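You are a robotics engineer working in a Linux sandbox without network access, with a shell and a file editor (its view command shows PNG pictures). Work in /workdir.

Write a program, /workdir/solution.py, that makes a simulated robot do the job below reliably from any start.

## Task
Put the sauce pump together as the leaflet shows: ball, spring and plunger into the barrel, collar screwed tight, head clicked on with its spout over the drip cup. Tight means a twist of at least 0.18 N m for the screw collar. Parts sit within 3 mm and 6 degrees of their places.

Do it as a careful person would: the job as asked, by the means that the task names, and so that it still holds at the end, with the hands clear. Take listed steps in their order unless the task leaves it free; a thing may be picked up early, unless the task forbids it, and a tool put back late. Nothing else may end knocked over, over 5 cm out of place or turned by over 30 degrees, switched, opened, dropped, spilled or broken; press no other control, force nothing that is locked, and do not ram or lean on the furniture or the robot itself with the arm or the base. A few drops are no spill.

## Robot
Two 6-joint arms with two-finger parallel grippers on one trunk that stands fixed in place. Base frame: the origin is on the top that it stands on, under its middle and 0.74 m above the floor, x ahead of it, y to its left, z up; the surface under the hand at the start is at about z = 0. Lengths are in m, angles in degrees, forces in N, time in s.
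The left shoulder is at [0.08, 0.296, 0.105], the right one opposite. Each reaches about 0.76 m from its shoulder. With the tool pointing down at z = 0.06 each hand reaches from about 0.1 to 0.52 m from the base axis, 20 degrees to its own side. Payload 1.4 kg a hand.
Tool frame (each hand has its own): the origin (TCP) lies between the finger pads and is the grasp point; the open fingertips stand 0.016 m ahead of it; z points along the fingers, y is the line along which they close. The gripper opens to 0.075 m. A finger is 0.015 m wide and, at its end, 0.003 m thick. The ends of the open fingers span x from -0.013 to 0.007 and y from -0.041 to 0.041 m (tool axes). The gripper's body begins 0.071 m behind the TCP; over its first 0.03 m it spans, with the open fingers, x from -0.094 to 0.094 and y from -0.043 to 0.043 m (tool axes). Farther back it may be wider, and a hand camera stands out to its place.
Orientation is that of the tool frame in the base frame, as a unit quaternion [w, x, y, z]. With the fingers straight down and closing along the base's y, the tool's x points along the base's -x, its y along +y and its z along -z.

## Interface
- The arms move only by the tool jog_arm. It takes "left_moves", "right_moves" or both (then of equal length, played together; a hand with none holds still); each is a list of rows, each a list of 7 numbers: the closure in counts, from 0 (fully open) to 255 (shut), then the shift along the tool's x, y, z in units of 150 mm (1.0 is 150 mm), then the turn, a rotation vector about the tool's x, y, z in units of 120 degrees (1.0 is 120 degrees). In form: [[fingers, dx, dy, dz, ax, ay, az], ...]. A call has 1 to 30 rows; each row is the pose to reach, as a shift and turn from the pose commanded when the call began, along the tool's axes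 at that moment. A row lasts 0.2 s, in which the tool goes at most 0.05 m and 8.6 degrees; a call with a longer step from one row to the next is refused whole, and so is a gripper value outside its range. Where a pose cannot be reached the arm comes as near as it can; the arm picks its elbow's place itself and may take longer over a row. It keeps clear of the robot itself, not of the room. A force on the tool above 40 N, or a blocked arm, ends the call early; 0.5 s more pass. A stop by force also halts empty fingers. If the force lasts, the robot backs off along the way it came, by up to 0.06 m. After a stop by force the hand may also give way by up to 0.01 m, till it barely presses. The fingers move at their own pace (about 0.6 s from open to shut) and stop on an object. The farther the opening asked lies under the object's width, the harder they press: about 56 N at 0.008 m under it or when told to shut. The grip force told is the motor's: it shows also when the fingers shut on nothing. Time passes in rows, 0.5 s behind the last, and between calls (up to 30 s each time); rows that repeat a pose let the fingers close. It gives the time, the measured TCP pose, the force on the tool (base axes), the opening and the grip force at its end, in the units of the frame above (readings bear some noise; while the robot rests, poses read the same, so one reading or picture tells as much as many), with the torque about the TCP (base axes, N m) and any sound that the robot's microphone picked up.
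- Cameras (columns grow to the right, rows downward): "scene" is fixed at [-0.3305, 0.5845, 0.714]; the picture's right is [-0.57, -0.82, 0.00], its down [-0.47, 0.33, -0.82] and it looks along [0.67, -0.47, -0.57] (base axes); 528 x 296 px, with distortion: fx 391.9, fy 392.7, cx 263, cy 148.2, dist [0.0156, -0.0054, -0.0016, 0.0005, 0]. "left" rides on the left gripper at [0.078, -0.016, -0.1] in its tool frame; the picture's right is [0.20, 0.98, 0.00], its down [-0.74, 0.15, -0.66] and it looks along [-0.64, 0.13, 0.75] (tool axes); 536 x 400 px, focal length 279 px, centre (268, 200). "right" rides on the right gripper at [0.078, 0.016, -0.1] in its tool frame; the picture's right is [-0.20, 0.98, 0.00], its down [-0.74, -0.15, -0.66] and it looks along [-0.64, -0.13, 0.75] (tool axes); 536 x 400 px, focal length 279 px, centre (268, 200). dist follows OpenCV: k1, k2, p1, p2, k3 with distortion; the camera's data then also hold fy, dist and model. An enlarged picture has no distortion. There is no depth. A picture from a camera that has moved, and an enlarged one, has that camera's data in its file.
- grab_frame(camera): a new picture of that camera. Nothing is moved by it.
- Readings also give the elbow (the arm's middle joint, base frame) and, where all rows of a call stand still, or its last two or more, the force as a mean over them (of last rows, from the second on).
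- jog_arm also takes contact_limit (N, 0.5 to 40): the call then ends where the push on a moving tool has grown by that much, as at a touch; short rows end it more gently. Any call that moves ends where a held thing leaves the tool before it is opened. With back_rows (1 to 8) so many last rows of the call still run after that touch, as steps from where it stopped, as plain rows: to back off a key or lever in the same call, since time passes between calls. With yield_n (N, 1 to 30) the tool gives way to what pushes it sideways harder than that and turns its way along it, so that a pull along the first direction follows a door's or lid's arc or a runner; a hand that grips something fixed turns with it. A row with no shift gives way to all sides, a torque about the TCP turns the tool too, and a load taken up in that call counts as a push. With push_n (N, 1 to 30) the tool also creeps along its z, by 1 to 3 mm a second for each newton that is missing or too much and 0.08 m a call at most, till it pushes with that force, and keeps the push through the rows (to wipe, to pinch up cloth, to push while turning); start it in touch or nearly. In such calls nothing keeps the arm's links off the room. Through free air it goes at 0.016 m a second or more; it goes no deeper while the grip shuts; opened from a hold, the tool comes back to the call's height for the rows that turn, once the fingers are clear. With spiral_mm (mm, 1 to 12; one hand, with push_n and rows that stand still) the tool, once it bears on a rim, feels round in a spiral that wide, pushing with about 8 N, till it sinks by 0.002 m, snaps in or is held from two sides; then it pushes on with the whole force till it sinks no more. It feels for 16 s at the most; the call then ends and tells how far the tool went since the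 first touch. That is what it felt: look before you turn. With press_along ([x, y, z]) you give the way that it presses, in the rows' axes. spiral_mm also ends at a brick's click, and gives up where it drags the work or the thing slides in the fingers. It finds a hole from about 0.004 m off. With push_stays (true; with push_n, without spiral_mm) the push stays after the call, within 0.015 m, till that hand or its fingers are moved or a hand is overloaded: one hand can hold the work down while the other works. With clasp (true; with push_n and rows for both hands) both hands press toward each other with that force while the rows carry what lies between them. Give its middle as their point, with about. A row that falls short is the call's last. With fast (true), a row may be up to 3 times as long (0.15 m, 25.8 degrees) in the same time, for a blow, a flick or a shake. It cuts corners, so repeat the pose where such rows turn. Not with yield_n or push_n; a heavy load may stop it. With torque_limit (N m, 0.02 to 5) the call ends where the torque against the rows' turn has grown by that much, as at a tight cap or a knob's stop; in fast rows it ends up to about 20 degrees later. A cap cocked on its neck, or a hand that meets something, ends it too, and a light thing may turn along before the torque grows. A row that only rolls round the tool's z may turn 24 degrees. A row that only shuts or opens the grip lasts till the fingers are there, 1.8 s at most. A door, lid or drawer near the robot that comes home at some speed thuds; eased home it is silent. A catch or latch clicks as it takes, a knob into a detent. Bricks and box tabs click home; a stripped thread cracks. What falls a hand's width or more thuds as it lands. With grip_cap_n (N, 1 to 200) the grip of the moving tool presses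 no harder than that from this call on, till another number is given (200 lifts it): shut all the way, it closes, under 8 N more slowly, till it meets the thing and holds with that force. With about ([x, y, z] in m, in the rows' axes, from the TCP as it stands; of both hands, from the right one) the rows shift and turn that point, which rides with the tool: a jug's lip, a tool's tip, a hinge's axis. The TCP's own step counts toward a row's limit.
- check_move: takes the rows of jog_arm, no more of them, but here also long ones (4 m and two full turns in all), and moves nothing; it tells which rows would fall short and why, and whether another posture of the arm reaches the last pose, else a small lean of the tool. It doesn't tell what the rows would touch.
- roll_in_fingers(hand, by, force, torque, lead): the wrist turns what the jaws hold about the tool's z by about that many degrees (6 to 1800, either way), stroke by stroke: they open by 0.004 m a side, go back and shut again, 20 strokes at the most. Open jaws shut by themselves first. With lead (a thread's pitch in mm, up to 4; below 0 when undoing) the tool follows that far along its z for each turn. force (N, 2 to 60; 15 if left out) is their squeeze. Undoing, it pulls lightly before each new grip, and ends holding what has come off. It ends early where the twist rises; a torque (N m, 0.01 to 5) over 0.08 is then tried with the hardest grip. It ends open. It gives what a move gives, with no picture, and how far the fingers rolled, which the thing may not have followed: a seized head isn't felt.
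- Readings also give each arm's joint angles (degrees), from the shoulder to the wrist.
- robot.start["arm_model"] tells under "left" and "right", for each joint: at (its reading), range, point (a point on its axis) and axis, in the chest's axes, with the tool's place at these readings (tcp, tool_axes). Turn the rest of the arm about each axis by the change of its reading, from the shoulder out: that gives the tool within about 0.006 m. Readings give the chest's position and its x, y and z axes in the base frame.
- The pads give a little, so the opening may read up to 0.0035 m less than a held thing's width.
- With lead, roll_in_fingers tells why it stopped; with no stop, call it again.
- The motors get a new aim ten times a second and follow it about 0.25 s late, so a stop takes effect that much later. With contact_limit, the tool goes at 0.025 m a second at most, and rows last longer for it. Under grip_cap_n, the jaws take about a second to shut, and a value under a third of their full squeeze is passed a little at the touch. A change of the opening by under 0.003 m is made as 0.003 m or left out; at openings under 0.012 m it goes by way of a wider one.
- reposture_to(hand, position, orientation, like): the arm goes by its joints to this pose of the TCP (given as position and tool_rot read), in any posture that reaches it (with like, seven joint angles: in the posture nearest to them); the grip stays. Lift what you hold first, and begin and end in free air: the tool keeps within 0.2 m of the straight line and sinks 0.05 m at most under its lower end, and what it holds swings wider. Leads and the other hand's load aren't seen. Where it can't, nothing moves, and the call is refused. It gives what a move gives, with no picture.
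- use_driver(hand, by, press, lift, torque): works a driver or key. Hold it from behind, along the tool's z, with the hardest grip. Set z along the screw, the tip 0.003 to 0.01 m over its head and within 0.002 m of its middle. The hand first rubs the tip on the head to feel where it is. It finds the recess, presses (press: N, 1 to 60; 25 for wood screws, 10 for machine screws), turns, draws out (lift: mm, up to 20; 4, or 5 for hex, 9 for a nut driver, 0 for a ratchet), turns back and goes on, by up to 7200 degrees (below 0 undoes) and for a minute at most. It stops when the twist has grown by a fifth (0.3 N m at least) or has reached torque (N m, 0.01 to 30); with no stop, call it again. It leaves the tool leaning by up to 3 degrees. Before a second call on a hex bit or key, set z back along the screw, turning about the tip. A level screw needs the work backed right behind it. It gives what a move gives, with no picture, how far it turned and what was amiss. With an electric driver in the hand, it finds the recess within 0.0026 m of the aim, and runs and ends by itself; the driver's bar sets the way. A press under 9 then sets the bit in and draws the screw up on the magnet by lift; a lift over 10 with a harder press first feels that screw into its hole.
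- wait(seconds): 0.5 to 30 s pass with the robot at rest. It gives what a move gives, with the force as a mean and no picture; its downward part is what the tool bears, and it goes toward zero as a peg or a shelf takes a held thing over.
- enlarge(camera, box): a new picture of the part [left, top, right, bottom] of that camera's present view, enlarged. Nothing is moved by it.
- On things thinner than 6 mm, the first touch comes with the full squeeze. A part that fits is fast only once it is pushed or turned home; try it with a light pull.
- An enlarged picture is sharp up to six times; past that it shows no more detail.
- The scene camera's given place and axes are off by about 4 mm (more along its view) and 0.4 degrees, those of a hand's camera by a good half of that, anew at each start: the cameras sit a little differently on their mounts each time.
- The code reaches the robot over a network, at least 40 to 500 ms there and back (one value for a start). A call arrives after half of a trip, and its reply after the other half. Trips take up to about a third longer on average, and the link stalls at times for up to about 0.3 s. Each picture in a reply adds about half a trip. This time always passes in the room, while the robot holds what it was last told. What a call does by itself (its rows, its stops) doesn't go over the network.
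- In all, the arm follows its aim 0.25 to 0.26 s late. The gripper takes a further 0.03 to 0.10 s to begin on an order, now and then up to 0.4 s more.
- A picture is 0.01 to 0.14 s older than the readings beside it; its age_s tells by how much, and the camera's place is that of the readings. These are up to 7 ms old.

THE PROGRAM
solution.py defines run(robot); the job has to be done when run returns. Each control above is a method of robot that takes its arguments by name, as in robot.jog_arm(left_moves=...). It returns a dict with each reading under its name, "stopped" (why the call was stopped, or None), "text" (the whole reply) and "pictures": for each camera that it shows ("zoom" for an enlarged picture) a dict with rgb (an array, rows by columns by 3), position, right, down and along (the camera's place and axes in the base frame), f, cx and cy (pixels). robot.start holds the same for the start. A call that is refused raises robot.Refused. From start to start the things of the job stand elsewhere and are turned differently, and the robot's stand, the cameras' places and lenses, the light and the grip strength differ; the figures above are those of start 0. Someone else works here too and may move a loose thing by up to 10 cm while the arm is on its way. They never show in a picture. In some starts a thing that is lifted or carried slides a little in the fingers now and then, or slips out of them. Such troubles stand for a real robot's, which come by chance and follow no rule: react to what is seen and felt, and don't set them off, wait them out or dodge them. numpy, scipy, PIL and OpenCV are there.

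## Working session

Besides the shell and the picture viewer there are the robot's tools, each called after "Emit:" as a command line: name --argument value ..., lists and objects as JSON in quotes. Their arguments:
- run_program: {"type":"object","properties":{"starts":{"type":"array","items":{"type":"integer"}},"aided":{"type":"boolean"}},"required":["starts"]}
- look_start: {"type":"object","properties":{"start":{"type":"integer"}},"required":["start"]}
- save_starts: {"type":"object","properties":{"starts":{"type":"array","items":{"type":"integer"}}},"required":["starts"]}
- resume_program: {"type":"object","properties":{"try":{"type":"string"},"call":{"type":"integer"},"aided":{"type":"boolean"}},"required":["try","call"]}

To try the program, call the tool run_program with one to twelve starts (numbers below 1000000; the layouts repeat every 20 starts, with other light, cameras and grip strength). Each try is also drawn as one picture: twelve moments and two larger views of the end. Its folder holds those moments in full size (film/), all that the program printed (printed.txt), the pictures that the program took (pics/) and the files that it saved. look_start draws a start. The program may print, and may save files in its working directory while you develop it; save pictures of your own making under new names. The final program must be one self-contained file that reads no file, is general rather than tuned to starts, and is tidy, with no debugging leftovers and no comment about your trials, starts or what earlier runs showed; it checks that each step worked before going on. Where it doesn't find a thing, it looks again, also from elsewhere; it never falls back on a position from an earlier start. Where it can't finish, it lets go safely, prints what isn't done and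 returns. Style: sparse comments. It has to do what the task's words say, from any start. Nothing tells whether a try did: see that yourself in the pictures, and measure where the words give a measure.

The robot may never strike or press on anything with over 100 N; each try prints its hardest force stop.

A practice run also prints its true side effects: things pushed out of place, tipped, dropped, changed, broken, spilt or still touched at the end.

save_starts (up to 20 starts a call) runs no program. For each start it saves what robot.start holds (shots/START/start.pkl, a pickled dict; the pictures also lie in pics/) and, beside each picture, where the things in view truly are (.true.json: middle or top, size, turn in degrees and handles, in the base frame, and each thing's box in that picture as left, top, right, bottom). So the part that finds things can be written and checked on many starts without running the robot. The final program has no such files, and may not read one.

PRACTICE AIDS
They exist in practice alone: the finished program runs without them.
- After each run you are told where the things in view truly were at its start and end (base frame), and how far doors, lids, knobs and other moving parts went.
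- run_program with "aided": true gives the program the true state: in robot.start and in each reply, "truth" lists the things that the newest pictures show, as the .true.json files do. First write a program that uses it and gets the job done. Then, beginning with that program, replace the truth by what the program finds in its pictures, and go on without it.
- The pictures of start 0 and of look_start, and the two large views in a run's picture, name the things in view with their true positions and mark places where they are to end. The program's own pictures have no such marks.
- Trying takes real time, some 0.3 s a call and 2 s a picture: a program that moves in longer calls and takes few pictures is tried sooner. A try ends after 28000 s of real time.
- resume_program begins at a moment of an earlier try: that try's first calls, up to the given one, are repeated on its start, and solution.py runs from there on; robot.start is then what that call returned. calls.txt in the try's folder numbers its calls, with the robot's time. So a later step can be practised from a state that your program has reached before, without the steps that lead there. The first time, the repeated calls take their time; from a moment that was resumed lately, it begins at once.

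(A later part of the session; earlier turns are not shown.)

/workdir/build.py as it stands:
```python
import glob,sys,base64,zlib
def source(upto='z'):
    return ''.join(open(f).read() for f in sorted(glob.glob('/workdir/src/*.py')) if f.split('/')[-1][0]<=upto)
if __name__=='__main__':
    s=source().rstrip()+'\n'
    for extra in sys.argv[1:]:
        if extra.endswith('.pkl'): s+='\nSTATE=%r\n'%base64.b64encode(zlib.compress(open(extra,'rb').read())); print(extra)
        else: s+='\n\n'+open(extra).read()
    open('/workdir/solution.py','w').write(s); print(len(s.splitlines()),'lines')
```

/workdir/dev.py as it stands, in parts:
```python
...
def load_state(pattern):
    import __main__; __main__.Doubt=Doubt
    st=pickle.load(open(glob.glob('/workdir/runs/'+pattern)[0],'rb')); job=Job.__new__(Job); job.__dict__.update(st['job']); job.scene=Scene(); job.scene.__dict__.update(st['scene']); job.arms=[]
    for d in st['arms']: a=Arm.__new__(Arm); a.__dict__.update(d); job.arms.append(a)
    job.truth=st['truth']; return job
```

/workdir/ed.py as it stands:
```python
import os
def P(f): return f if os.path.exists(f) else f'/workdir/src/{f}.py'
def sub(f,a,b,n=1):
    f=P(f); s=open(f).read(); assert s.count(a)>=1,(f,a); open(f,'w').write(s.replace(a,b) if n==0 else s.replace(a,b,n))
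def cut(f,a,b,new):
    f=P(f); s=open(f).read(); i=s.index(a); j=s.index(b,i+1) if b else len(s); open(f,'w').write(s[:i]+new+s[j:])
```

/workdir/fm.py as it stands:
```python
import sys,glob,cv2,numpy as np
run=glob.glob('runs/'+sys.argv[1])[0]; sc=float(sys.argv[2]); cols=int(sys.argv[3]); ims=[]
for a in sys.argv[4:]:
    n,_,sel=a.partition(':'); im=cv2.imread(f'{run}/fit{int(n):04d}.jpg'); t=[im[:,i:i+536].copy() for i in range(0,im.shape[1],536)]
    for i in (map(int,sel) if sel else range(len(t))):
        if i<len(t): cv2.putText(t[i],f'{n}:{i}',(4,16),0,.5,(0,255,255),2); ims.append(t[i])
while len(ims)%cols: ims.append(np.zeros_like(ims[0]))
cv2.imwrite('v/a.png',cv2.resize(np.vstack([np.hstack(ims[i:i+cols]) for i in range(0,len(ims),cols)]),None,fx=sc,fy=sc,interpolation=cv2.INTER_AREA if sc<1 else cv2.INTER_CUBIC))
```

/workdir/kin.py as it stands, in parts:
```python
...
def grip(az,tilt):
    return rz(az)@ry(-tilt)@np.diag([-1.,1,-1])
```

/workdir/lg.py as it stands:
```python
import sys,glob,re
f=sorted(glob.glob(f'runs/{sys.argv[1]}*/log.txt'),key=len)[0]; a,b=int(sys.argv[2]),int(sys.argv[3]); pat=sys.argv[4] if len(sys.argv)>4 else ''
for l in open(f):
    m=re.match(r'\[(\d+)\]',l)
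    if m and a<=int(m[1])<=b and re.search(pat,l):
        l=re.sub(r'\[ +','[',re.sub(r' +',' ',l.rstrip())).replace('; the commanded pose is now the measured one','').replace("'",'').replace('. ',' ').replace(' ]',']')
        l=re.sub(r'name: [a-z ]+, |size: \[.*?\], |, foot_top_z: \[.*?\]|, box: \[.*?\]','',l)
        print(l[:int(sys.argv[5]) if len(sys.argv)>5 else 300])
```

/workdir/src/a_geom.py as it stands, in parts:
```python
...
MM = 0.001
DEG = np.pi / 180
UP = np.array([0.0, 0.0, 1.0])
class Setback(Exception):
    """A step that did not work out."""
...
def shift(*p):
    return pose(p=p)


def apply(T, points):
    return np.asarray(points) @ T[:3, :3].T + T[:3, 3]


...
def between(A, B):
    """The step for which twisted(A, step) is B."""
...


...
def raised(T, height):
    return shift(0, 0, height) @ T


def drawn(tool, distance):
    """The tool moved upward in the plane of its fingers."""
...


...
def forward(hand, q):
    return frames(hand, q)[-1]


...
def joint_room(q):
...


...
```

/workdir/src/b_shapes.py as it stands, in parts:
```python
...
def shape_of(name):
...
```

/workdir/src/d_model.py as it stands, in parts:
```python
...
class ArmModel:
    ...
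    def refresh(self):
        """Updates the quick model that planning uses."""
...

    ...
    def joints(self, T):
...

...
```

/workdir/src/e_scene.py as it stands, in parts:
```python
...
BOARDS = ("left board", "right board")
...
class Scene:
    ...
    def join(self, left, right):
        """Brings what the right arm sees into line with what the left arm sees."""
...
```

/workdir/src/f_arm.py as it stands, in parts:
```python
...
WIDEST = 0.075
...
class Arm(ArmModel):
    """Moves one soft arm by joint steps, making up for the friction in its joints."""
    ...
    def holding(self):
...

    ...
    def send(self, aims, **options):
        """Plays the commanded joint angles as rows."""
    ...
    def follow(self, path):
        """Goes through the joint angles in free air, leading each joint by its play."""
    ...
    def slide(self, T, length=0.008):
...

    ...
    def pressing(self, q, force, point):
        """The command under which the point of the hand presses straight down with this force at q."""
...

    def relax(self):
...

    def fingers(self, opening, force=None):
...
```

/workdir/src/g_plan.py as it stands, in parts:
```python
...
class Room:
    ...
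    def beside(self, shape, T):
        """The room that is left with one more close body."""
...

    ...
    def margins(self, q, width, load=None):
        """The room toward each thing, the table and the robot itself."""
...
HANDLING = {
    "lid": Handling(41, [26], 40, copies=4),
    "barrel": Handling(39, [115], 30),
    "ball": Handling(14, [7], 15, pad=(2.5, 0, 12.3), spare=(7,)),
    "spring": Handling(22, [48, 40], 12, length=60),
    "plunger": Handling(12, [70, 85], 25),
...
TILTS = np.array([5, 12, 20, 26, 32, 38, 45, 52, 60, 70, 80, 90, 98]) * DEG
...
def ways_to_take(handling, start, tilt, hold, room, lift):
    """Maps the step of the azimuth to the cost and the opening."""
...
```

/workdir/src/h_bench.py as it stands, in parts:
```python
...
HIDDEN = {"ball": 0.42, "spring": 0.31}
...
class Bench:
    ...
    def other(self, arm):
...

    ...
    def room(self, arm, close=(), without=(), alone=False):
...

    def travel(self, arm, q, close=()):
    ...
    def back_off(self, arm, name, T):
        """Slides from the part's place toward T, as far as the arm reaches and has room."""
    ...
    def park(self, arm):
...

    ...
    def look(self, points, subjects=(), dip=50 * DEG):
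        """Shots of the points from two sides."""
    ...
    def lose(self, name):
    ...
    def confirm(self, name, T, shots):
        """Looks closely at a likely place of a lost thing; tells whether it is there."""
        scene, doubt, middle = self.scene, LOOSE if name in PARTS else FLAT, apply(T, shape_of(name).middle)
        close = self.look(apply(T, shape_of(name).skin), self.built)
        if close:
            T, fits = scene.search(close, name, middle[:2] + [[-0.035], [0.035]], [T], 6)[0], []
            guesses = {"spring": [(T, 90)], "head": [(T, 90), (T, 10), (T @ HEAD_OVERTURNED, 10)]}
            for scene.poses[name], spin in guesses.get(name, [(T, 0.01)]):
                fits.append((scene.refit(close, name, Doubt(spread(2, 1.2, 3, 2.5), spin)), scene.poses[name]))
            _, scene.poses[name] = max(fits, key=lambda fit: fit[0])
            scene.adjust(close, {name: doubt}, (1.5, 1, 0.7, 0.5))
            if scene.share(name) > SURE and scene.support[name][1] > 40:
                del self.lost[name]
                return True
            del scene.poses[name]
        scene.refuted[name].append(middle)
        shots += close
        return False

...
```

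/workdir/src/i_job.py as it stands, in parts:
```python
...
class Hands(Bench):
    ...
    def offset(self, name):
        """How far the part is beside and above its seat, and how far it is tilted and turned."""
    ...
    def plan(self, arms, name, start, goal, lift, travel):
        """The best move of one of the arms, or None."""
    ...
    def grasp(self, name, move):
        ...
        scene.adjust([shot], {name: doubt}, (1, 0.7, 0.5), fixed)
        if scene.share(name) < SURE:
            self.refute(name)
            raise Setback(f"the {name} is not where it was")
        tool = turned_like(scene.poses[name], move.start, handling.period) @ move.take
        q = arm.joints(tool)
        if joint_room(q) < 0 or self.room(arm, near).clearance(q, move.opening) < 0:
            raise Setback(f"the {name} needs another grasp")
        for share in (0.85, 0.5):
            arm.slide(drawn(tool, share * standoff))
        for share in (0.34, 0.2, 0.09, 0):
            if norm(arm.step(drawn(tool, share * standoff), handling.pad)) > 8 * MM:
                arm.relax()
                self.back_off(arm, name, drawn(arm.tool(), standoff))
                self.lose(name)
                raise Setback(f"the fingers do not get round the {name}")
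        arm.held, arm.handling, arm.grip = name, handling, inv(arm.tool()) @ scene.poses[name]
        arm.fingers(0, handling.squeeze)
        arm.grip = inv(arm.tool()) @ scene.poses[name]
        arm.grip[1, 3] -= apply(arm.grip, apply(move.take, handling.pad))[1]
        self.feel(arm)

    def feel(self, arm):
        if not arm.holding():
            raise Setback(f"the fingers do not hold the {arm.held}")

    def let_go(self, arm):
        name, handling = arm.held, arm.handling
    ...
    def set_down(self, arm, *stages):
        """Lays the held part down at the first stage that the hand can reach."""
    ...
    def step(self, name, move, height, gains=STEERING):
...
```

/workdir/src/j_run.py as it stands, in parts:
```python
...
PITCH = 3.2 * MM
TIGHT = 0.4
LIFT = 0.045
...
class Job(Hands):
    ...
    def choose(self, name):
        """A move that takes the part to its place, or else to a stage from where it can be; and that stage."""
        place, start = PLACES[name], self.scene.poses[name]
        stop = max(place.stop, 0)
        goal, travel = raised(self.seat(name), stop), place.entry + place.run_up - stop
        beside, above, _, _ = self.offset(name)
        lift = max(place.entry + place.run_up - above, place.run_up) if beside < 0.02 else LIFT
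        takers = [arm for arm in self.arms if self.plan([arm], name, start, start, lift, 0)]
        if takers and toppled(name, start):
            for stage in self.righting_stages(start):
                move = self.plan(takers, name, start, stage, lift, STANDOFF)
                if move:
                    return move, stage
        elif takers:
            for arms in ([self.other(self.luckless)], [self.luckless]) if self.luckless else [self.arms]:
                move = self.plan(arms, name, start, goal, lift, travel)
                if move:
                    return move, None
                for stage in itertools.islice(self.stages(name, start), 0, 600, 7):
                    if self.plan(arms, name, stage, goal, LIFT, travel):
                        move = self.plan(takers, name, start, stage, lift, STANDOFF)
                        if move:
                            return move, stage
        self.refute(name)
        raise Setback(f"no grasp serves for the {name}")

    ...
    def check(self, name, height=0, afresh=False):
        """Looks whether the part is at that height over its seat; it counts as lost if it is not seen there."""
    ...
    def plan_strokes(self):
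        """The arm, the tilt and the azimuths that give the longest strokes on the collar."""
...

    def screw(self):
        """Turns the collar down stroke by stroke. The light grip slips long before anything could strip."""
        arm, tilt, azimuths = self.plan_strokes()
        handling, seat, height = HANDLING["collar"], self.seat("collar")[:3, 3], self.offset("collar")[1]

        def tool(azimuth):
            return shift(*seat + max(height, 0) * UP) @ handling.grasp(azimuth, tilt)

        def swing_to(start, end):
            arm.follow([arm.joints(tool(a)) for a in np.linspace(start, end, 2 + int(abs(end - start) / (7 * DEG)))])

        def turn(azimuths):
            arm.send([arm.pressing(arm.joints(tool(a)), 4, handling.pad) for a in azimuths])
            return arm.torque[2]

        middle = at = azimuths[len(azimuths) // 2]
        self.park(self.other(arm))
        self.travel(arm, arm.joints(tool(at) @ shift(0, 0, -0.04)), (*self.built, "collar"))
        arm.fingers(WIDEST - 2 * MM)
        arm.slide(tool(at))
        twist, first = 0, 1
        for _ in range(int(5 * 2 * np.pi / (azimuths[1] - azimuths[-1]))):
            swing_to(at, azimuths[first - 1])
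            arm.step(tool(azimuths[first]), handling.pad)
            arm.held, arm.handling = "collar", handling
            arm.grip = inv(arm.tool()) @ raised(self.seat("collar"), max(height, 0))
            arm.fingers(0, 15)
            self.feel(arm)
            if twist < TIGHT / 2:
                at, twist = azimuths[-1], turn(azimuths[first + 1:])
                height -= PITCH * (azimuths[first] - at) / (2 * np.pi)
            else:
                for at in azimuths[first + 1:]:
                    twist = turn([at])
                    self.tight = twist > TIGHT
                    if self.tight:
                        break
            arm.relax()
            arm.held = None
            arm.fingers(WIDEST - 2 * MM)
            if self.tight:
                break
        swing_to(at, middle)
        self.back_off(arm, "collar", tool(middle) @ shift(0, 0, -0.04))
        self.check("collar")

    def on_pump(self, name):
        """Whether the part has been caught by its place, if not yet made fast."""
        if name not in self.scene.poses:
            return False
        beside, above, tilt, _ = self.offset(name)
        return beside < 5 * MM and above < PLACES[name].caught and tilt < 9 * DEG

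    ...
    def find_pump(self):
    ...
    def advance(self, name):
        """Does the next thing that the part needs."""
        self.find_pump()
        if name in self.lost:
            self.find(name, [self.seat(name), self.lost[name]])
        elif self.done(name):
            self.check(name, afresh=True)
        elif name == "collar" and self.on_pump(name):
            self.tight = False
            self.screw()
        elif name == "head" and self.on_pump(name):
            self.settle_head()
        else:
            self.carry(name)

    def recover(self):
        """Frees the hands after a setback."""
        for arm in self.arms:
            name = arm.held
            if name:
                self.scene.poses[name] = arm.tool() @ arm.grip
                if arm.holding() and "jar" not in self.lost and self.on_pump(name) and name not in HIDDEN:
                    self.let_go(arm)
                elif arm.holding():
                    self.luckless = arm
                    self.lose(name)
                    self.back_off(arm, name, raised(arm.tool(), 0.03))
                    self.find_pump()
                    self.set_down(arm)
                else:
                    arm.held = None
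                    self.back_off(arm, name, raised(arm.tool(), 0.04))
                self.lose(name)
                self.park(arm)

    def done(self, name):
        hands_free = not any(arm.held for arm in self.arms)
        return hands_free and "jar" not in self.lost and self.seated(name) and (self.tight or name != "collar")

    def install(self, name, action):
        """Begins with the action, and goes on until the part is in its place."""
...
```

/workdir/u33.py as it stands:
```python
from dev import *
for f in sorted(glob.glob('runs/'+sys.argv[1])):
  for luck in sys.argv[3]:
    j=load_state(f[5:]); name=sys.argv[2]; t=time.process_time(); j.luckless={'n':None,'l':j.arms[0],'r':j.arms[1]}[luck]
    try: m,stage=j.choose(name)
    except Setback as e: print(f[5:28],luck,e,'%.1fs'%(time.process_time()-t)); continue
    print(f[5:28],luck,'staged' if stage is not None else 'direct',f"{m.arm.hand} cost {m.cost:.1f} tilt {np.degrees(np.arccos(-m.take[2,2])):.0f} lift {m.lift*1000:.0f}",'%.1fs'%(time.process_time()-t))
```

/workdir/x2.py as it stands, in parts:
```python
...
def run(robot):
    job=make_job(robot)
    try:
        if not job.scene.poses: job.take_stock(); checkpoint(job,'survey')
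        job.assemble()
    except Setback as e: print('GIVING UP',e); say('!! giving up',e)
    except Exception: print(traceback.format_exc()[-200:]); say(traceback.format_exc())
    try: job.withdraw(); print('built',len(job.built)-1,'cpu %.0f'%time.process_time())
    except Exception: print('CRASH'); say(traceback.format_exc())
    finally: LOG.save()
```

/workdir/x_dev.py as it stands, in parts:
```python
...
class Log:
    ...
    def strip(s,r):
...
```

```bash
cd /workdir && python3 lg.py 027_start26 425 495 '^.[0-9]*. l (21|2 .*cap|1 )|check' 200; python3 fm.py 027_start26 0.6 3 431 2>&1 | tail -2; ls runs/027_start26/fit04*
```

```text
[428] > check collar
[432] < check collar (array([0.3, 9.3, 0.2, 0]), collar[0.342, 0.015, 0.147]y-74.0t0)
[439] l 1 at [339.4 13.4 156.8] F [2.5 -1.8 1.4] M [0.2 -0.1 0.6] w 75.0 g 0
[440] l 2 at [338.5 14.6 157] F [-0.4 -1.2 0] M [0 0 -0.2] w 51.6 g 14 {grip_cap_n: 15}
[441] l 21 at [345.7 21.5 155.5] F [-2.2 0.1 -0.2] M [0.4 0.2 0.3] w 51.4 g 13
[445] l 1 at [339.8 13.9 155.9] F [2.9 -1.9 1.5] M [0.3 0.3 0.3] w 72.5 g 0
[446] l 2 at [339.4 14.7 156.1] F [1 -2.3 1.3] M [0.8 0.4 0.4] w 50.8 g 13 {grip_cap_n: 15}
[447] l 21 at [345.3 21.2 154.4] F [-1.9 -0.7 -0.1] M [0.6 -0.5 0.7] w 50.5 g 12
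[451] l 1 at [340 14 153.6] F [0.1 -0.7 -0.4] M [0.2 0.2 0.7] w 72.6 g 0
[452] l 2 at [339.4 14.3 155.3] F [0.9 -1.2 0.5] M [-0.7 0.2 0.2] w 50.3 g 9 {grip_cap_n: 15}
[453] l 21 at [345.4 20.5 153.5] F [-4 0.9 0.5] M [-1 -0.9 0.9] w 50.3 g 10
[457] l 1 at [339.8 12.2 156.5] F [0.7 -2.2 0.2] M [0.1 0 0.4] w 73.1 g 0
[458] l 2 at [338.9 14.6 154.3] F [0.9 -1.1 -0.2] M [0 0 0.3] w 50.3 g 16 {grip_cap_n: 15}
[459] l 21 at [345.5 20.6 153.4] F [-1.4 -1.1 -0.1] M [-0.4 -0.8 1] w 50.3 g 15
[463] l 1 at [340.3 13 153] F [1.6 -3 1.5] M [0.1 0 0.1] w 73.2 g 0
[464] l 2 at [339 14.5 154.7] F [0.2 -0.6 0.3] M [-0.4 0.1 -0.1] w 50.8 g 9 {grip_cap_n: 15}
[465] l 21 at [345.8 20.8 153.3] F [-4.4 1 0.4] M [-1 -1.4 0.5] w 50.4 g 15
[469] l 1 at [338.9 14 152.9] F [1.8 -3.6 2.1] M [0.1 0.1 0.4] w 73.3 g 0
[470] l 2 at [338.9 14.3 152.9] F [1 -2.1 1] M [0.4 0.6 0.2] w 51.0 g 16 {grip_cap_n: 15}
[471] l 21 at [346.2 20.6 151.6] F [-3.6 1.7 1] M [-1.2 -1.9 1] w 50.8 g 14
[475] l 1 at [339.2 13.5 149.9] F [2.6 -3.1 1.5] M [0.4 0 0.6] w 72.7 g 0
[476] l 2 at [338.6 15 151.1] F [0.4 -1.8 -1] M [0.3 0.1 0.1] w 51.4 g 14 {grip_cap_n: 15}
[477] l 21 at [346.3 22.4 150.1] F [-0.1 -0.6 0.1] M [-0.3 -0.4 0.3] w 51.3 g 12
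[481] l 1 at [339.5 12.9 149] F [1.4 -3.3 0.7] M [0.6 -0.1 0.5] w 73.3 g 0
[482] l 2 at [338.9 15.1 148.9] F [0.1 0.4 -0.1] M [-0.3 0.2 0.4] w 51.9 g 13 {grip_cap_n: 15}
[483] l 21 at [345.7 22.2 147.1] F [-4.5 2 -0.2] M [-1.4 -2.1 1] w 51.6 g 11
[487] l 1 at [340.6 13.9 149.6] F [2.4 -4.7 2.7] M [0.5 -0.7 0.7] w 72.6 g 0
[488] l 2 at [339.9 14.8 150.1] F [2.2 -2.3 -0.3] M [-0.2 -0.3 -0.1] w 52.0 g 13 {grip_cap_n: 15}
[489] l 21 at [345.7 19.7 148.4] F [-4 1.7 0] M [-1 -2 0.5] w 52.0 g 12
[493] l 1 at [339.7 13.3 147.5] F [2 -2.5 2] M [0.1 -0.1 0.1] w 72.9 g 0
[494] l 2 at [339.2 14.6 148.6] F [0.3 -2.1 0.1] M [-0.2 0.1 0.2] w 52.4 g 14 {grip_cap_n: 15}
[495] l 21 at [345.9 21 146.8] F [-5.1 1.2 0.7] M [-1 -2.1 0.8] w 52.2 g 14
                                                                                                                    ^^^^^^^^
AttributeError: 'NoneType' object has no attribute 'shape'
runs/027_start26/fit0402.jpg
runs/027_start26/fit0432.jpg
```

```bash
cd /workdir && for r in 027_start20 027_start23 027_start24 027_start28 027_start32 027_start33 027_start35 027_start27 024_start25 024_start18 024_start39 024_start34 024_start22 024_start29 024_start51; do echo $r; python3 - <<E
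import re
on=False; out=[]
for l in open('runs/$r/log.txt'):
    if '> screw' in l: on=True
    if '> check collar' in l: on=False
    m=re.match(r'\[(\d+)\] ([lr]) (\d+) at \[(.*?)\] F \[(.*?)\] M \[(.*?)\] w ([\d.]+) g (\d+)',l)
    if on and m and int(m[8])>8 and 'cap' not in l: out.append(f"{m[3]}:M{float(m[6].split()[2])/10:.2f}w{m[7]}")
print(' '.join(out[-13:]))
E
done
```

```text
027_start20
2:M0.00w51.9 21:M0.07w51.9 2:M-0.08w51.9 21:M0.08w52.2 2:M0.00w52.2 21:M0.04w52.2 2:M-0.03w52.2 21:M0.40w52.5 2:M0.04w52.5 1:M0.21w51.6 1:M0.12w50.4 1:M0.42w50.1 2:M0.02w50.1
027_start23
2:M-0.06w52.4 21:M0.09w52.4 2:M-0.04w52.4 21:M0.03w52.4 2:M-0.02w52.4 21:M0.04w51.7 2:M-0.01w51.7 21:M0.35w52.4 2:M0.01w52.4 1:M0.18w51.7 1:M0.24w50.3 1:M0.52w50.3 2:M0.02w50.3
027_start24
2:M0.00w52.0 21:M0.07w52.4 2:M-0.04w52.4 21:M0.06w52.4 2:M0.01w52.4 21:M0.11w52.4 2:M0.00w52.4 21:M0.42w52.2 2:M0.01w52.2 1:M0.28w52.2 1:M0.14w51.2 1:M0.63w50.2 2:M0.01w50.2
027_start28
21:M0.08w52.2 2:M0.00w52.2 21:M0.09w52.4 2:M-0.04w52.4 21:M0.06w52.5 2:M-0.02w52.4 21:M0.05w52.5 2:M-0.01w52.4 21:M0.33w51.9 2:M0.02w51.9 1:M0.18w51.7 1:M0.54w50.3 2:M0.07w50.3
027_start32
21:M0.07w52.0 2:M0.00w52.0 21:M0.06w51.1 2:M0.02w51.1 21:M0.09w50.0 2:M-0.08w50.0 21:M0.08w50.0 2:M0.00w50.0 21:M0.20w51.1 2:M-0.03w50.9 1:M0.19w50.2 1:M0.47w50.6 2:M0.02w50.6
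027_start33
2:M-0.05w51.6 21:M0.07w52.0 2:M-0.01w52.0 21:M0.05w52.2 2:M-0.03w52.2 21:M0.06w52.4 2:M0.02w52.4 21:M0.07w52.4 2:M-0.05w52.4 21:M0.37w50.6 2:M-0.07w50.4 1:M0.50w52.2 2:M0.00w52.2
027_start35
2:M0.00w50.7 21:M0.07w51.1 2:M-0.02w51.1 21:M0.03w51.5 2:M-0.05w51.5 21:M0.02w51.9 2:M-0.01w51.9 21:M0.04w51.9 2:M0.01w51.9 21:M0.48w50.3 2:M-0.02w50.3 1:M0.43w52.3 2:M-0.03w52.3
027_start27
2:M0.00w52.3 21:M0.07w52.3 2:M-0.04w52.3 21:M0.09w52.1 2:M-0.03w52.1 21:M0.07w51.4 2:M-0.06w51.4 21:M0.11w50.4 2:M-0.04w50.2 21:M0.20w52.1 2:M-0.01w51.9 1:M0.55w50.4 2:M0.10w50.4
024_start25
2:M-0.07w50.4 21:M0.08w50.4 2:M-0.02w50.4 21:M0.03w51.0 2:M-0.01w51.0 21:M0.09w51.0 2:M-0.05w51.0 21:M0.12w50.1 2:M-0.07w50.1 21:M0.22w49.6 2:M0.04w49.6 1:M0.42w51.0 2:M0.01w51.0
024_start18
21:M0.07w50.3 2:M0.02w50.3 21:M0.02w50.0 2:M-0.04w50.0 21:M0.07w50.3 2:M0.01w50.2 21:M0.09w50.3 2:M-0.05w50.3 21:M0.22w51.5 2:M-0.03w51.5 1:M0.39w50.2 1:M0.60w50.5 2:M0.04w50.5
024_start39
21:M0.07w51.8 2:M-0.01w51.8 21:M0.05w52.2 2:M-0.02w52.2 21:M0.40w50.2 2:M0.01w50.2 1:M0.37w52.2 1:M0.30w52.3 1:M0.29w52.2 1:M0.08w51.4 1:M0.17w50.2 1:M0.54w50.9 2:M0.01w50.7
024_start34
2:M-0.05w51.0 21:M0.03w51.3 2:M0.02w51.3 21:M0.04w51.7 2:M0.01w51.7 21:M0.07w52.0 2:M-0.02w52.0 21:M0.07w52.4 2:M-0.03w52.4 21:M0.40w51.0 2:M0.01w51.0 1:M0.53w52.4 2:M0.04w52.0
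024_start22
2:M-0.04w50.1 21:M0.04w50.4 2:M-0.03w50.1 21:M0.04w50.4 2:M-0.04w50.4 21:M0.09w50.7 2:M-0.07w50.7 21:M0.05w51.0 2:M-0.04w51.0 21:M0.25w50.1 2:M-0.01w50.1 1:M0.54w51.0 2:M-0.01w51.0
024_start29
2:M0.03w50.4 21:M0.06w50.4 2:M-0.01w50.4 21:M0.09w50.8 2:M-0.01w50.8 21:M0.08w50.8 2:M-0.01w50.8 21:M0.08w51.1 2:M0.00w51.1 21:M0.40w50.8 2:M0.04w50.8 1:M0.44w52.2 2:M0.00w52.2
024_start51
2:M-0.02w51.7 21:M0.07w51.0 2:M-0.03w51.0 21:M0.10w50.2 2:M-0.02w50.2 21:M0.07w50.2 2:M-0.02w50.2 21:M0.06w50.9 2:M-0.03w50.9 21:M0.23w50.6 2:M-0.05w50.6 1:M0.52w50.2 2:M0.05w50.2
```

```bash
cd /workdir && for s in 20 23 28 21 24 26 27 32 33 35; do d=runs/027_start$s; echo $s $(ls $d | grep -v -E '^(fit|refit|state)') $(stat -c %y $d/log.txt | cut -c12-19) $(stat -c %y $d/solution.py | cut -c12-19) $(ls $d/pics | wc -l); done; for s in 21 27; do tail -3 runs/027_start$s/calls.txt | cut -c1-200; ls runs/027_start$s/pics | tail -3; done; df -h /workdir | tail -1; free -m; du -sh runs
```

```text
20 calls.txt film film.png log.pkl log.txt pics printed.txt solution.py 05:11:33 04:20:49 348
23 calls.txt film film.png log.pkl log.txt pics printed.txt solution.py 05:13:29 04:21:17 384
28 calls.txt film film.png log.pkl log.txt pics printed.txt solution.py 05:19:47 04:21:18 380
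21 log.pkl log.txt pics printed.txt solution.py 04:51:49 04:20:48 314
24 calls.txt film film.png log.pkl log.txt pics printed.txt solution.py 05:13:00 04:21:47 356
26 calls.txt film film.png log.pkl log.txt pics printed.txt solution.py 05:26:40 04:21:48 452
27 log.pkl log.txt pics printed.txt solution.py 04:51:50 04:21:19 256
32 calls.txt film film.png log.pkl log.txt pics printed.txt solution.py 05:13:23 04:20:48 364
33 calls.txt film film.png log.pkl log.txt pics printed.txt solution.py 05:12:39 04:21:18 358
35 calls.txt film film.png log.pkl log.txt pics printed.txt solution.py 05:18:15 04:20:48 368
456_left.png
457_zoom.json
457_zoom.png
508_zoom.png
509_right.json
509_right.png
/dev/vda        252G  5.9G   76G   8% /
               total        used        free      shared  buff/cache   available
Mem:            3984         359        3404          13         460        3624
Swap:              0           0           0
3.8G	runstail: cannot open 'runs/027_start21/calls.txt' for reading: No such file or directory
tail: cannot open 'runs/027_start27/calls.txt' for reading: No such file or directory
```

```bash
cd /workdir && python3 - <<'E'
from ed import *
cut('j_run','    def screw(self):','    def on_pump','''    def screw(self):
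        """Turns the collar down stroke by stroke. The light grip slips long before anything could strip."""
        arm, tilt, azimuths = self.plan_strokes()
        handling, seat, height = HANDLING["collar"], self.seat("collar")[:3, 3], self.offset("collar")[1]
        opening, drop = WIDEST - 2 * MM, PITCH * (azimuths[0] - azimuths[1]) / (2 * np.pi)

        def tool(azimuth):
            return shift(*seat + max(height, 0) * UP) @ handling.grasp(azimuth, tilt)

        def swing_to(start, end):
            arm.follow([arm.joints(tool(a)) for a in np.linspace(start, end, 2 + int(abs(end - start) / (7 * DEG)))])

        middle = at = azimuths[len(azimuths) // 2]
        self.park(self.other(arm))
        self.travel(arm, arm.joints(tool(at) @ shift(0, 0, -0.04)), (*self.built, "collar"))
        arm.fingers(opening)
        arm.handling, self.tight, snug = handling, False, False
        try:
            arm.slide(tool(at))
            while not self.tight and height > -2 * PITCH:
                swing_to(at, azimuths[0])
                arm.step(tool(azimuths[1]), handling.pad)
                arm.fingers(0, 15)
                if not arm.holding():
                    raise Setback("the fingers do not hold the collar")
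                # Near the seat the twist is read at every step, for the fingers roll off a collar that stays behind.
                for part in np.array_split(azimuths[2:], len(azimuths) - 2 if snug or height < 2 * MM else 3):
                    arm.send([arm.pressing(arm.joints(tool(a)), 4, handling.pad) for a in part])
                    at, height = part[-1], height - drop * len(part)
                    self.tight = arm.torque[2] > TIGHT
                    if self.tight or arm.width < handling.width - 3.5 * MM or not snug and arm.torque[2] > TIGHT / 2:
                        snug = True
                        break
                arm.relax()
                arm.fingers(opening)
            swing_to(at, middle)
        finally:
            arm.opening = opening
            arm.relax()
            self.back_off(arm, "collar", arm.tool() @ shift(0, 0, -0.04))
            self.check("collar", max(height, 0))

''')
sub('j_run','''            self.tight = False
            self.screw()''','''            self.screw()''')
cut('j_run','    def recover(self):','    def done','''    def recover(self):
        """Frees the hands after a setback. What may be caught by the pump is left there, the rest is laid down."""
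        for arm in self.arms:
            name = arm.held
            if name:
                arm.relax()
                self.scene.poses[name] = arm.tool() @ arm.grip
                if "jar" in self.lost:
                    caught = False
                elif arm.holding():
                    caught = name not in HIDDEN and self.on_pump(name)
                else:
                    caught = self.offset(name)[0] < 0.04
                if caught or arm.width < 4 * MM:
                    self.let_go(arm)
                else:
                    self.luckless = arm
                    self.lose(name)
                    self.back_off(arm, name, raised(arm.tool(), 0.03))
                    self.find_pump()
                    self.set_down(arm)
                self.lose(name)
                self.park(arm)

''')
cut('i_job','        for share in (0.85, 0.5):\n            arm.slide(drawn','    def feel','''        try:
            for share in (0.85, 0.5):
                arm.slide(drawn(tool, share * standoff))
            for share in (0.34, 0.2, 0.09, 0):
                if norm(arm.step(drawn(tool, share * standoff), handling.pad)) > 8 * MM:
                    raise Setback(f"the fingers do not get round the {name}")
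            arm.held, arm.handling = name, handling
            arm.fingers(0, handling.squeeze)
            self.feel(arm)
        except Setback:
            arm.held, arm.opening = None, move.opening
            arm.relax()
            self.back_off(arm, name, drawn(arm.tool(), standoff))
            self.lose(name)
            raise
        arm.grip = inv(arm.tool()) @ scene.poses[name]
        arm.grip[1, 3] -= apply(arm.grip, apply(move.take, handling.pad))[1]

''')
E
sed -i "s/'cpu %.0f'%time.process_time())/'cpu %.0f'%time.process_time(),'MB',__import__('resource').getrusage(0).ru_maxrss\/\/1024)/" x2.py; grep -n getrusage x2.py; ls runs/027_start23/state*; sed -n 80,120p dev.py; python3 u33.py '027_start23/state*ball.pkl' spring n; python3 lg.py 027_start23 205 250 'confirm|adjust|!!' 220
```

```text
30:    try: job.withdraw(); print('built',len(job.built)-1,'cpu %.0f'%time.process_time(),'MB',__import__('resource').getrusage(0).ru_maxrss//1024)
runs/027_start23/state_0059_survey.pkl
runs/027_start23/state_0101_lid.pkl
runs/027_start23/state_0164_barrel.pkl
runs/027_start23/state_0207_ball.pkl
runs/027_start23/state_0289_spring.pkl
runs/027_start23/state_0339_plunger.pkl
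runs/027_start23/state_0481_collar.pkl
runs/027_start23/state_0534_ring.pkl
runs/027_start23/state_0583_head.pkl
runs/027_start23/state_0626_cup.pkl
runs/027_start23/state_0635_head.pkl
runs/027_start23/state_0644_cup.pkl
    import __main__; __main__.Doubt=Doubt
    st=pickle.load(open(glob.glob('/workdir/runs/'+pattern)[0],'rb')); job=Job.__new__(Job); job.__dict__.update(st['job']); job.scene=Scene(); job.scene.__dict__.update(st['scene']); job.arms=[]
    for d in st['arms']: a=Arm.__new__(Arm); a.__dict__.update(d); job.arms.append(a)
    job.truth=st['truth']; return job
027_start23/state_0207_ n no grasp serves for the spring 3.1s
[207] adjust [r, l] jar s0.60/462 d[0.2 0.2 -0] err[-1.5 0.1 0.6] tilt 0.1/0 | lid s0.81/105 d[0.1 -0.3 -0.1] err[0.3 -0.4 0.6] tilt 0.3/0 | barrel s0.68/211 d[0.1 0.1 -0] err[-0.6 0.4 0.2] tilt 0.1/0 | ball s0.71/200 d[
[207] !! carry spring no grasp serves for the spring
[213] > confirm spring
[219] adjust [r, r] spring s0.29/2291 d[-1.2 2.3 -0] err[-83.9 -35.8 105.7] tilt 96.2/90
[219] < confirm spring (False, array([326.9, -115.7, 122.1]), spring[0.413, -0.107, 0.011]y1.0t90)
[219] > confirm spring
[225] adjust [r, r] spring s0.61/1608 d[1.9 -0.2 -0.6] err[-2.7 -22 10] tilt 107.0/90
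[225] < confirm spring (True, array([410.3, -129 , 21]), spring[0.413, -0.107, 0.011]y1.0t90)
[225] !! carry spring no grasp serves for the spring
[231] > confirm spring
[237] adjust [r, r] spring s0.66/2939 d[1.1 1.8 -1.5] err[0.2 1.3 -1.2] tilt 91.4/90
[237] < confirm spring (True, array([413.2, -105.7, 9.8]), spring[0.413, -0.107, 0.011]y1.0t90)
[242] adjust [r] spring s0.75/1655 d[-0.2 -0.1 -0.3] err[-0.3 -0.4 -0.9] tilt 89.9/90
```

```bash
cd /workdir && cat > u44.py <<'E'
from dev import *
j=load_state('027_start23/state*ball.pkl'); name='spring'; T=j.scene.poses[name]
print(T, apply(T,shape_of(name).middle), j.scene.poses['jar'][:3,3],j.scene.poses['right board'][:3,3])
h=HANDLING[name]
for arm in j.arms:
    arm.refresh(); room=j.room(arm,(*BOARDS,*j.built),(name,),alone=True); tk=room.beside(shape_of(name),T)
    for tilt,hold,fl in itertools.product(TILTS,range(2),range(2)):
        w=ways_to_take(h,T@h.flips[fl],tilt,hold,tk,LIFT)
        if w: print(arm.hand,round(tilt/DEG),hold,fl,{k:round(v[0],1) for k,v in w.items()})
    best=[]
    for tilt,hold,fl,k in itertools.product(TILTS,range(2),range(2),range(24)):
        tool=T@h.flips[fl]@h.grasp(k*15*DEG,tilt,hold); q=arm.joints(tool)
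        if q is not None and joint_room(q)>2.5*DEG:
            m=tk.margins(q,h.width+0.012); best.append((round(m.min()*1000,1),int(m.argmin()),len(m),round(tilt/DEG),hold,fl,k))
    print(arm.hand,sorted(best)[::-1][:5], [n for n in j.scene.poses if n in (*BOARDS,*j.built)])
E
python3 u44.py
```

```text
[[-0.73 -0.68 -0.01  0.41]
 [-0.03  0.01  1.   -0.14]
 [-0.68  0.73 -0.02  0.01]
 [ 0.    0.    0.    1.  ]] [ 0.41 -0.11  0.01] [ 0.32 -0.06  0.  ] [ 0.31 -0.24 -0.  ]
left [(np.float64(-26.1), 30, 36, 98, 0, 1, 5), (np.float64(-27.7), 30, 36, 98, 1, 1, 5), (np.float64(-30.8), 35, 36, 80, 0, 1, 9), (np.float64(-31.0), 35, 36, 80, 1, 1, 9), (np.float64(-31.1), 35, 36, 90, 0, 1, 9)] ['left board', 'right board', 'jar', 'lid', 'barrel', 'ball']
right 60 0 1 {2: np.float64(2.6)}
right 60 1 1 {2: np.float64(2.6)}
right 70 0 1 {2: np.float64(2.9), 3: np.float64(1.8)}
right 70 1 1 {2: np.float64(3.0), 3: np.float64(2.2)}
right [(np.float64(8.8), 7, 36, 70, 0, 1, 3), (np.float64(6.8), 30, 36, 70, 1, 1, 3), (np.float64(5.1), 7, 36, 70, 0, 1, 4), (np.float64(4.2), 7, 36, 60, 0, 1, 2), (np.float64(4.0), 7, 36, 90, 0, 1, 2)] ['left board', 'right board', 'jar', 'lid', 'barrel', 'ball']
```

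```bash
cd /workdir && python3 -c "
import cv2,numpy as np
ims=[cv2.imread('runs/027_start23/fit%04d.jpg'%n) for n in (225,237)]
w=max(i.shape[1] for i in ims)
ims=[np.pad(i,((0,0),(0,w-i.shape[1]),(0,0))) for i in ims]
cv2.imwrite('v/a.png',cv2.resize(np.vstack(ims),None,fx=.7,fy=.7,interpolation=cv2.INTER_AREA))"
```

```text
(no output)
```

View /workdir/v/a.png

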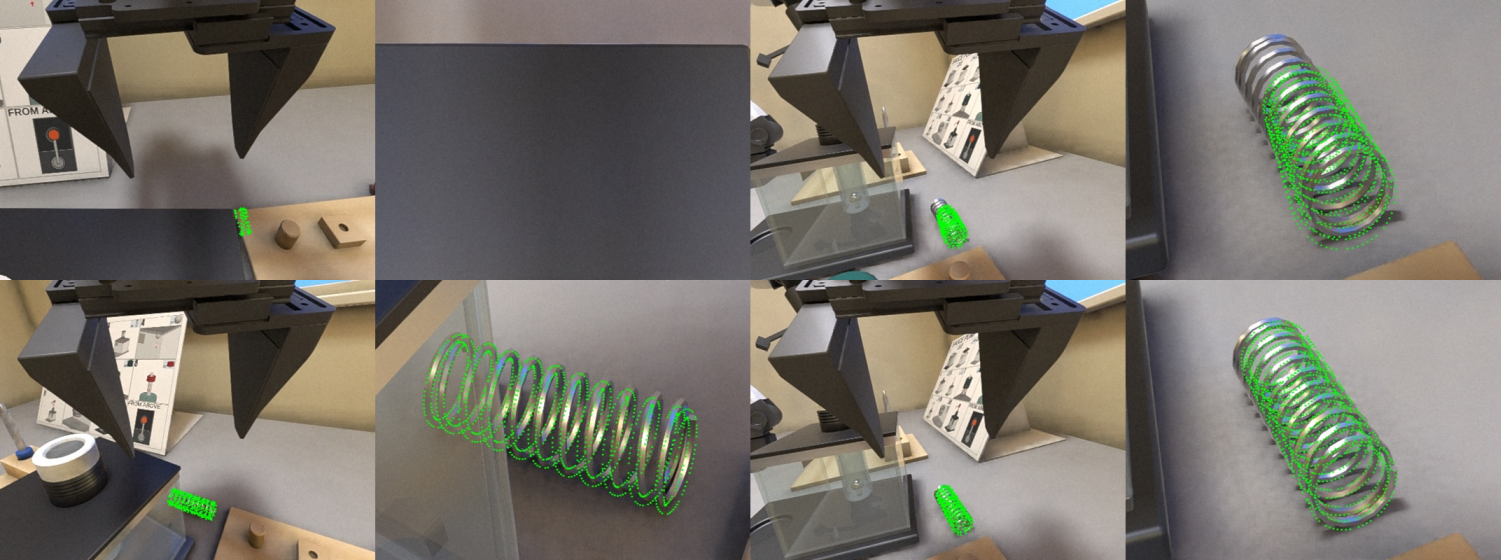

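```bash
cd /workdir && python3 - <<'E'
from ed import *
sub('j_run','''        takers = [arm for arm in self.arms if self.plan([arm], name, start, start, lift, 0)]
''','''        takers = [arm for arm in self.arms
                  if any(self.plan([arm], name, start, start @ flip, lift, 0) for flip in HANDLING[name].flips)]
''')
sub('h_bench','close = self.look(apply(T, shape_of(name).skin), self.built)','close = self.look(apply(T, shape_of(name).skin))')
E
python3 u33.py '027_start23/state*ball.pkl' spring n; cat src/d_model.py | sed -n 1,108p
cat > u45.py <<'E'
from dev import *
j=load_state('027_start26/state*plunger.pkl'); N=[0]
j.scene.poses['collar']=raised(j.seat('collar'),0.0093)
turned=[0]
def send(self,aims,**k):
    N[0]+=1; before=self.tool(); self.q=self.aim=aims[-1]; self.reading=forward(self.hand,self.q); self.refresh()
    self.width=max(self.opening,0.0518)
    d=between(before,self.tool())[5]
    if self.opening==0: turned[0]-=d
    self.torque=np.array([0,0,0.05 if turned[0]<2*np.pi*9.3/3.2 else np.random.choice([.15,.25,.3,.5])])
    if self.opening==0: print(f"{len(aims)}:{self.torque[2]}",end=' ')
Arm.send=send
Job.check=lambda self,n,h=0:print('check',n,h)
for a in j.arms: a.handling=None
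j.screw(); print(j.tight,N,np.degrees(turned))
E
python3 u45.py
```

```text
027_start23/state_0207_ n direct right cost 3.5 tilt 70 lift 45 8.1s
# ---------------------------------------------------------------- where the arms truly are

class ArmModel:
    """Turns an arm's readings into true poses.

    The errors are a step of the camera, offsets and sag of the joints, and a step of the whole arm
    about the place where the tool starts.
    """
    DOUBT = np.r_[spread(1.2, 1.2, 0.3, 0.3), np.array([0.6, 0.8, 0.8, 3, 2.5, 2.5]) * DEG,
                  0.001, 0.002, 0.007, 0.012, spread(3, 3, 0.6, 0.3)]

    def __init__(self, hand, start):
        self.hand = hand
        self.errors, self.knowledge = np.zeros(len(self.DOUBT)), np.diag(self.DOUBT ** -2)
        self.expected = self.errors.copy()
        self.grey = np.full(3, np.log(180), np.float32)
        self.read(start)
        self.first_q, self.first_place = self.q, forward(hand, self.q)[:3, 3]
        picture = start["pictures"][hand]
        axes = Rotation.from_matrix(np.c_[picture["right"], picture["down"], picture["along"]])
        self.stated_mount = inv(self.reading) @ pose(axes.as_matrix(), picture["position"])
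        self.mount = self.stated_mount.copy()
        self.refresh()

    def read(self, reply):
        w, x, y, z = reply[self.hand + "_tool_rot"]
        self.reading = pose(Rotation.from_quat([x, y, z, w]).as_matrix(), reply[self.hand + "_position"])
        self.q = joints_for(self.hand, self.reading)
        self.width = reply[self.hand + "_gripper_width"]
        self.force = np.array(reply[self.hand + "_wrist_force"])
        self.torque = np.array(reply[self.hand + "_torque"])

    def footing(self, errors):
        first = forward(self.hand, self.first_q + errors[6:12])[:3, 3]
        return twisted(pose(p=self.first_place), errors[16:]) @ pose(p=-first)

    def true_camera(self, reading, q, errors=None):
        errors = self.errors if errors is None else errors
        links = frames(self.hand, q)
        bent = q + errors[6:12] - np.r_[0, errors[12:16], 0] * gravity_torques(links)
        tool = self.footing(errors) @ forward(self.hand, bent) @ inv(links[-1]) @ reading @ inv(self.stated_mount)
        return tool @ self.mount @ twisted(np.eye(4), errors[:6])

    def sensitivity(self, reading, q):
        base = self.true_camera(reading, q)
        nudges = self.errors + 1e-5 * np.eye(len(self.errors))
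        return np.array([between(base, self.true_camera(reading, q, errors)) for errors in nudges]).T / 1e-5

    def tool(self):
        return self.true_camera(self.reading @ self.stated_mount, self.q) @ inv(self.mount)

    def bodies(self, q=None):
        """The hand and the links, as they stand or at other joint angles."""
        links = self.frames(self.q if q is None else q)
        return hand_bodies(self.hand, self.tool() if q is None else links[-1], self.width) + link_bodies(links)

    def refresh(self):
        """Updates the quick model that planning uses."""
        sag = np.r_[0, self.errors[12:16], 0] * gravity_torques(frames(self.hand, self.q))
        self.offsets, self.foot = self.errors[6:12] - sag, self.footing(self.errors)
        self.unfoot = inv(self.foot)
        self.tip = inv(self.foot @ forward(self.hand, self.q + self.offsets)) @ self.tool()
        self.untip = inv(self.tip)

    def frames(self, q):
        links = self.foot @ np.array(frames(self.hand, q + self.offsets))
        links[-1] = links[-1] @ self.tip
        return links

    def joints(self, T):
        q = joints_for(self.hand, self.unfoot @ T @ self.untip)
        return None if q is None else q - self.offsets

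    def fit_mount(self, shots):
        """Finds the camera's place on the hand from the outlines of the fingers."""
        for reach in np.array([4, 4, 3, 2, 1.5, 1, 0.7, 0.5]) * MM:
            rows = []
            for shot in shots:
                tool = shot.tool()
                for finger, T in hand_bodies(self.hand, tool, shot.width)[:2]:
                    edges = finger.edges[:70]
                    edges = edges[shot.images[0].contains(apply(T, edges[:, :3]))]
                    _, normal, way, clarity, _ = shot.images[0].find_edges(edges, T, reach)
                    rows.append(np.c_[-normal @ tool[:3, :3], way, clarity])
            rows = np.vstack(rows)
            J, way, step = rows[:, :3], rows[:, 3], np.zeros(3)
            for _ in range(5):
                weight = rows[:, 4] / (1 + ((way - J @ step) / (reach / 3)) ** 2)
                step = np.linalg.solve((J.T * weight) @ J + np.eye(3), (J.T * weight) @ way)
            self.mount[:3, 3] += step

    def fit_grey(self, shots):
        """Takes the commonest colour on the bench as the table's grey."""
        colours = []
        for shot in shots:
            image, eye = shot.images[0], shot.camera[:3, 3]
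            rays = image.rays(4)
            hits = eye - rays * eye[2] / np.minimum(rays[..., 2:], -1e-3)
            on_bench = (abs(hits[..., 0] - 0.3) < 0.25) & (abs(hits[..., 1]) < 0.55)
            colours.append(image.log[2::4, 2::4][on_bench & (image.open_view()[2::4, 2::4] > 0)])
        colours = np.vstack(colours)
        grey = np.median(colours[colours[:, 0] - colours[:, 2] < np.median(colours[:, 0] - colours[:, 2])], 0)
        for _ in range(6):
            off = colours - grey
            grey = np.median(colours[(abs(off[:, 0] - off[:, 2]) < 0.07) & (abs(off[:, 1]) < 0.35)], 0)
        self.grey = grey.astype(np.float32)


2:0.05 7:0.05 7:0.05 7:0.05 2:0.05 2:0.05 7:0.05 7:0.05 7:0.05 2:0.05 2:0.05 7:0.05 7:0.05 7:0.05 2:0.05 2:0.05 7:0.05 7:0.05 7:0.05 2:0.05 2:0.05 7:0.05 7:0.05 7:0.05 2:0.05 2:0.05 7:0.05 7:0.05 7:0.05 2:0.05 2:0.05 7:0.05 7:0.05 7:0.05 2:0.05 2:0.05 7:0.05 7:0.05 7:0.05 2:0.05 2:0.05 1:0.05 1:0.05 1:0.05 1:0.05 1:0.05 1:0.05 1:0.05 1:0.05 1:0.05 1:0.05 1:0.05 1:0.05 1:0.05 1:0.05 1:0.05 1:0.05 1:0.05 1:0.05 1:0.05 1:0.05 1:0.05 2:0.05 2:0.05 1:0.05 1:0.05 1:0.05 1:0.05 1:0.05 1:0.05 1:0.05 1:0.05 1:0.05 1:0.05 1:0.05 1:0.05 1:0.05 1:0.05 1:0.05 1:0.05 1:0.05 1:0.05 1:0.05 1:0.05 1:0.05 2:0.05 2:0.05 1:0.15 1:0.25 2:0.5 2:0.3 1:0.3 1:0.5 2:0.15 check collar 0
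True [137] [1065.68]
```

```bash
cd /workdir && python3 build.py x_dev.py x2.py && python3 -c "import solution" && mkdir -p bak/r028 && cp src/*.py bak/r028/
```

```text
2306 lines
```

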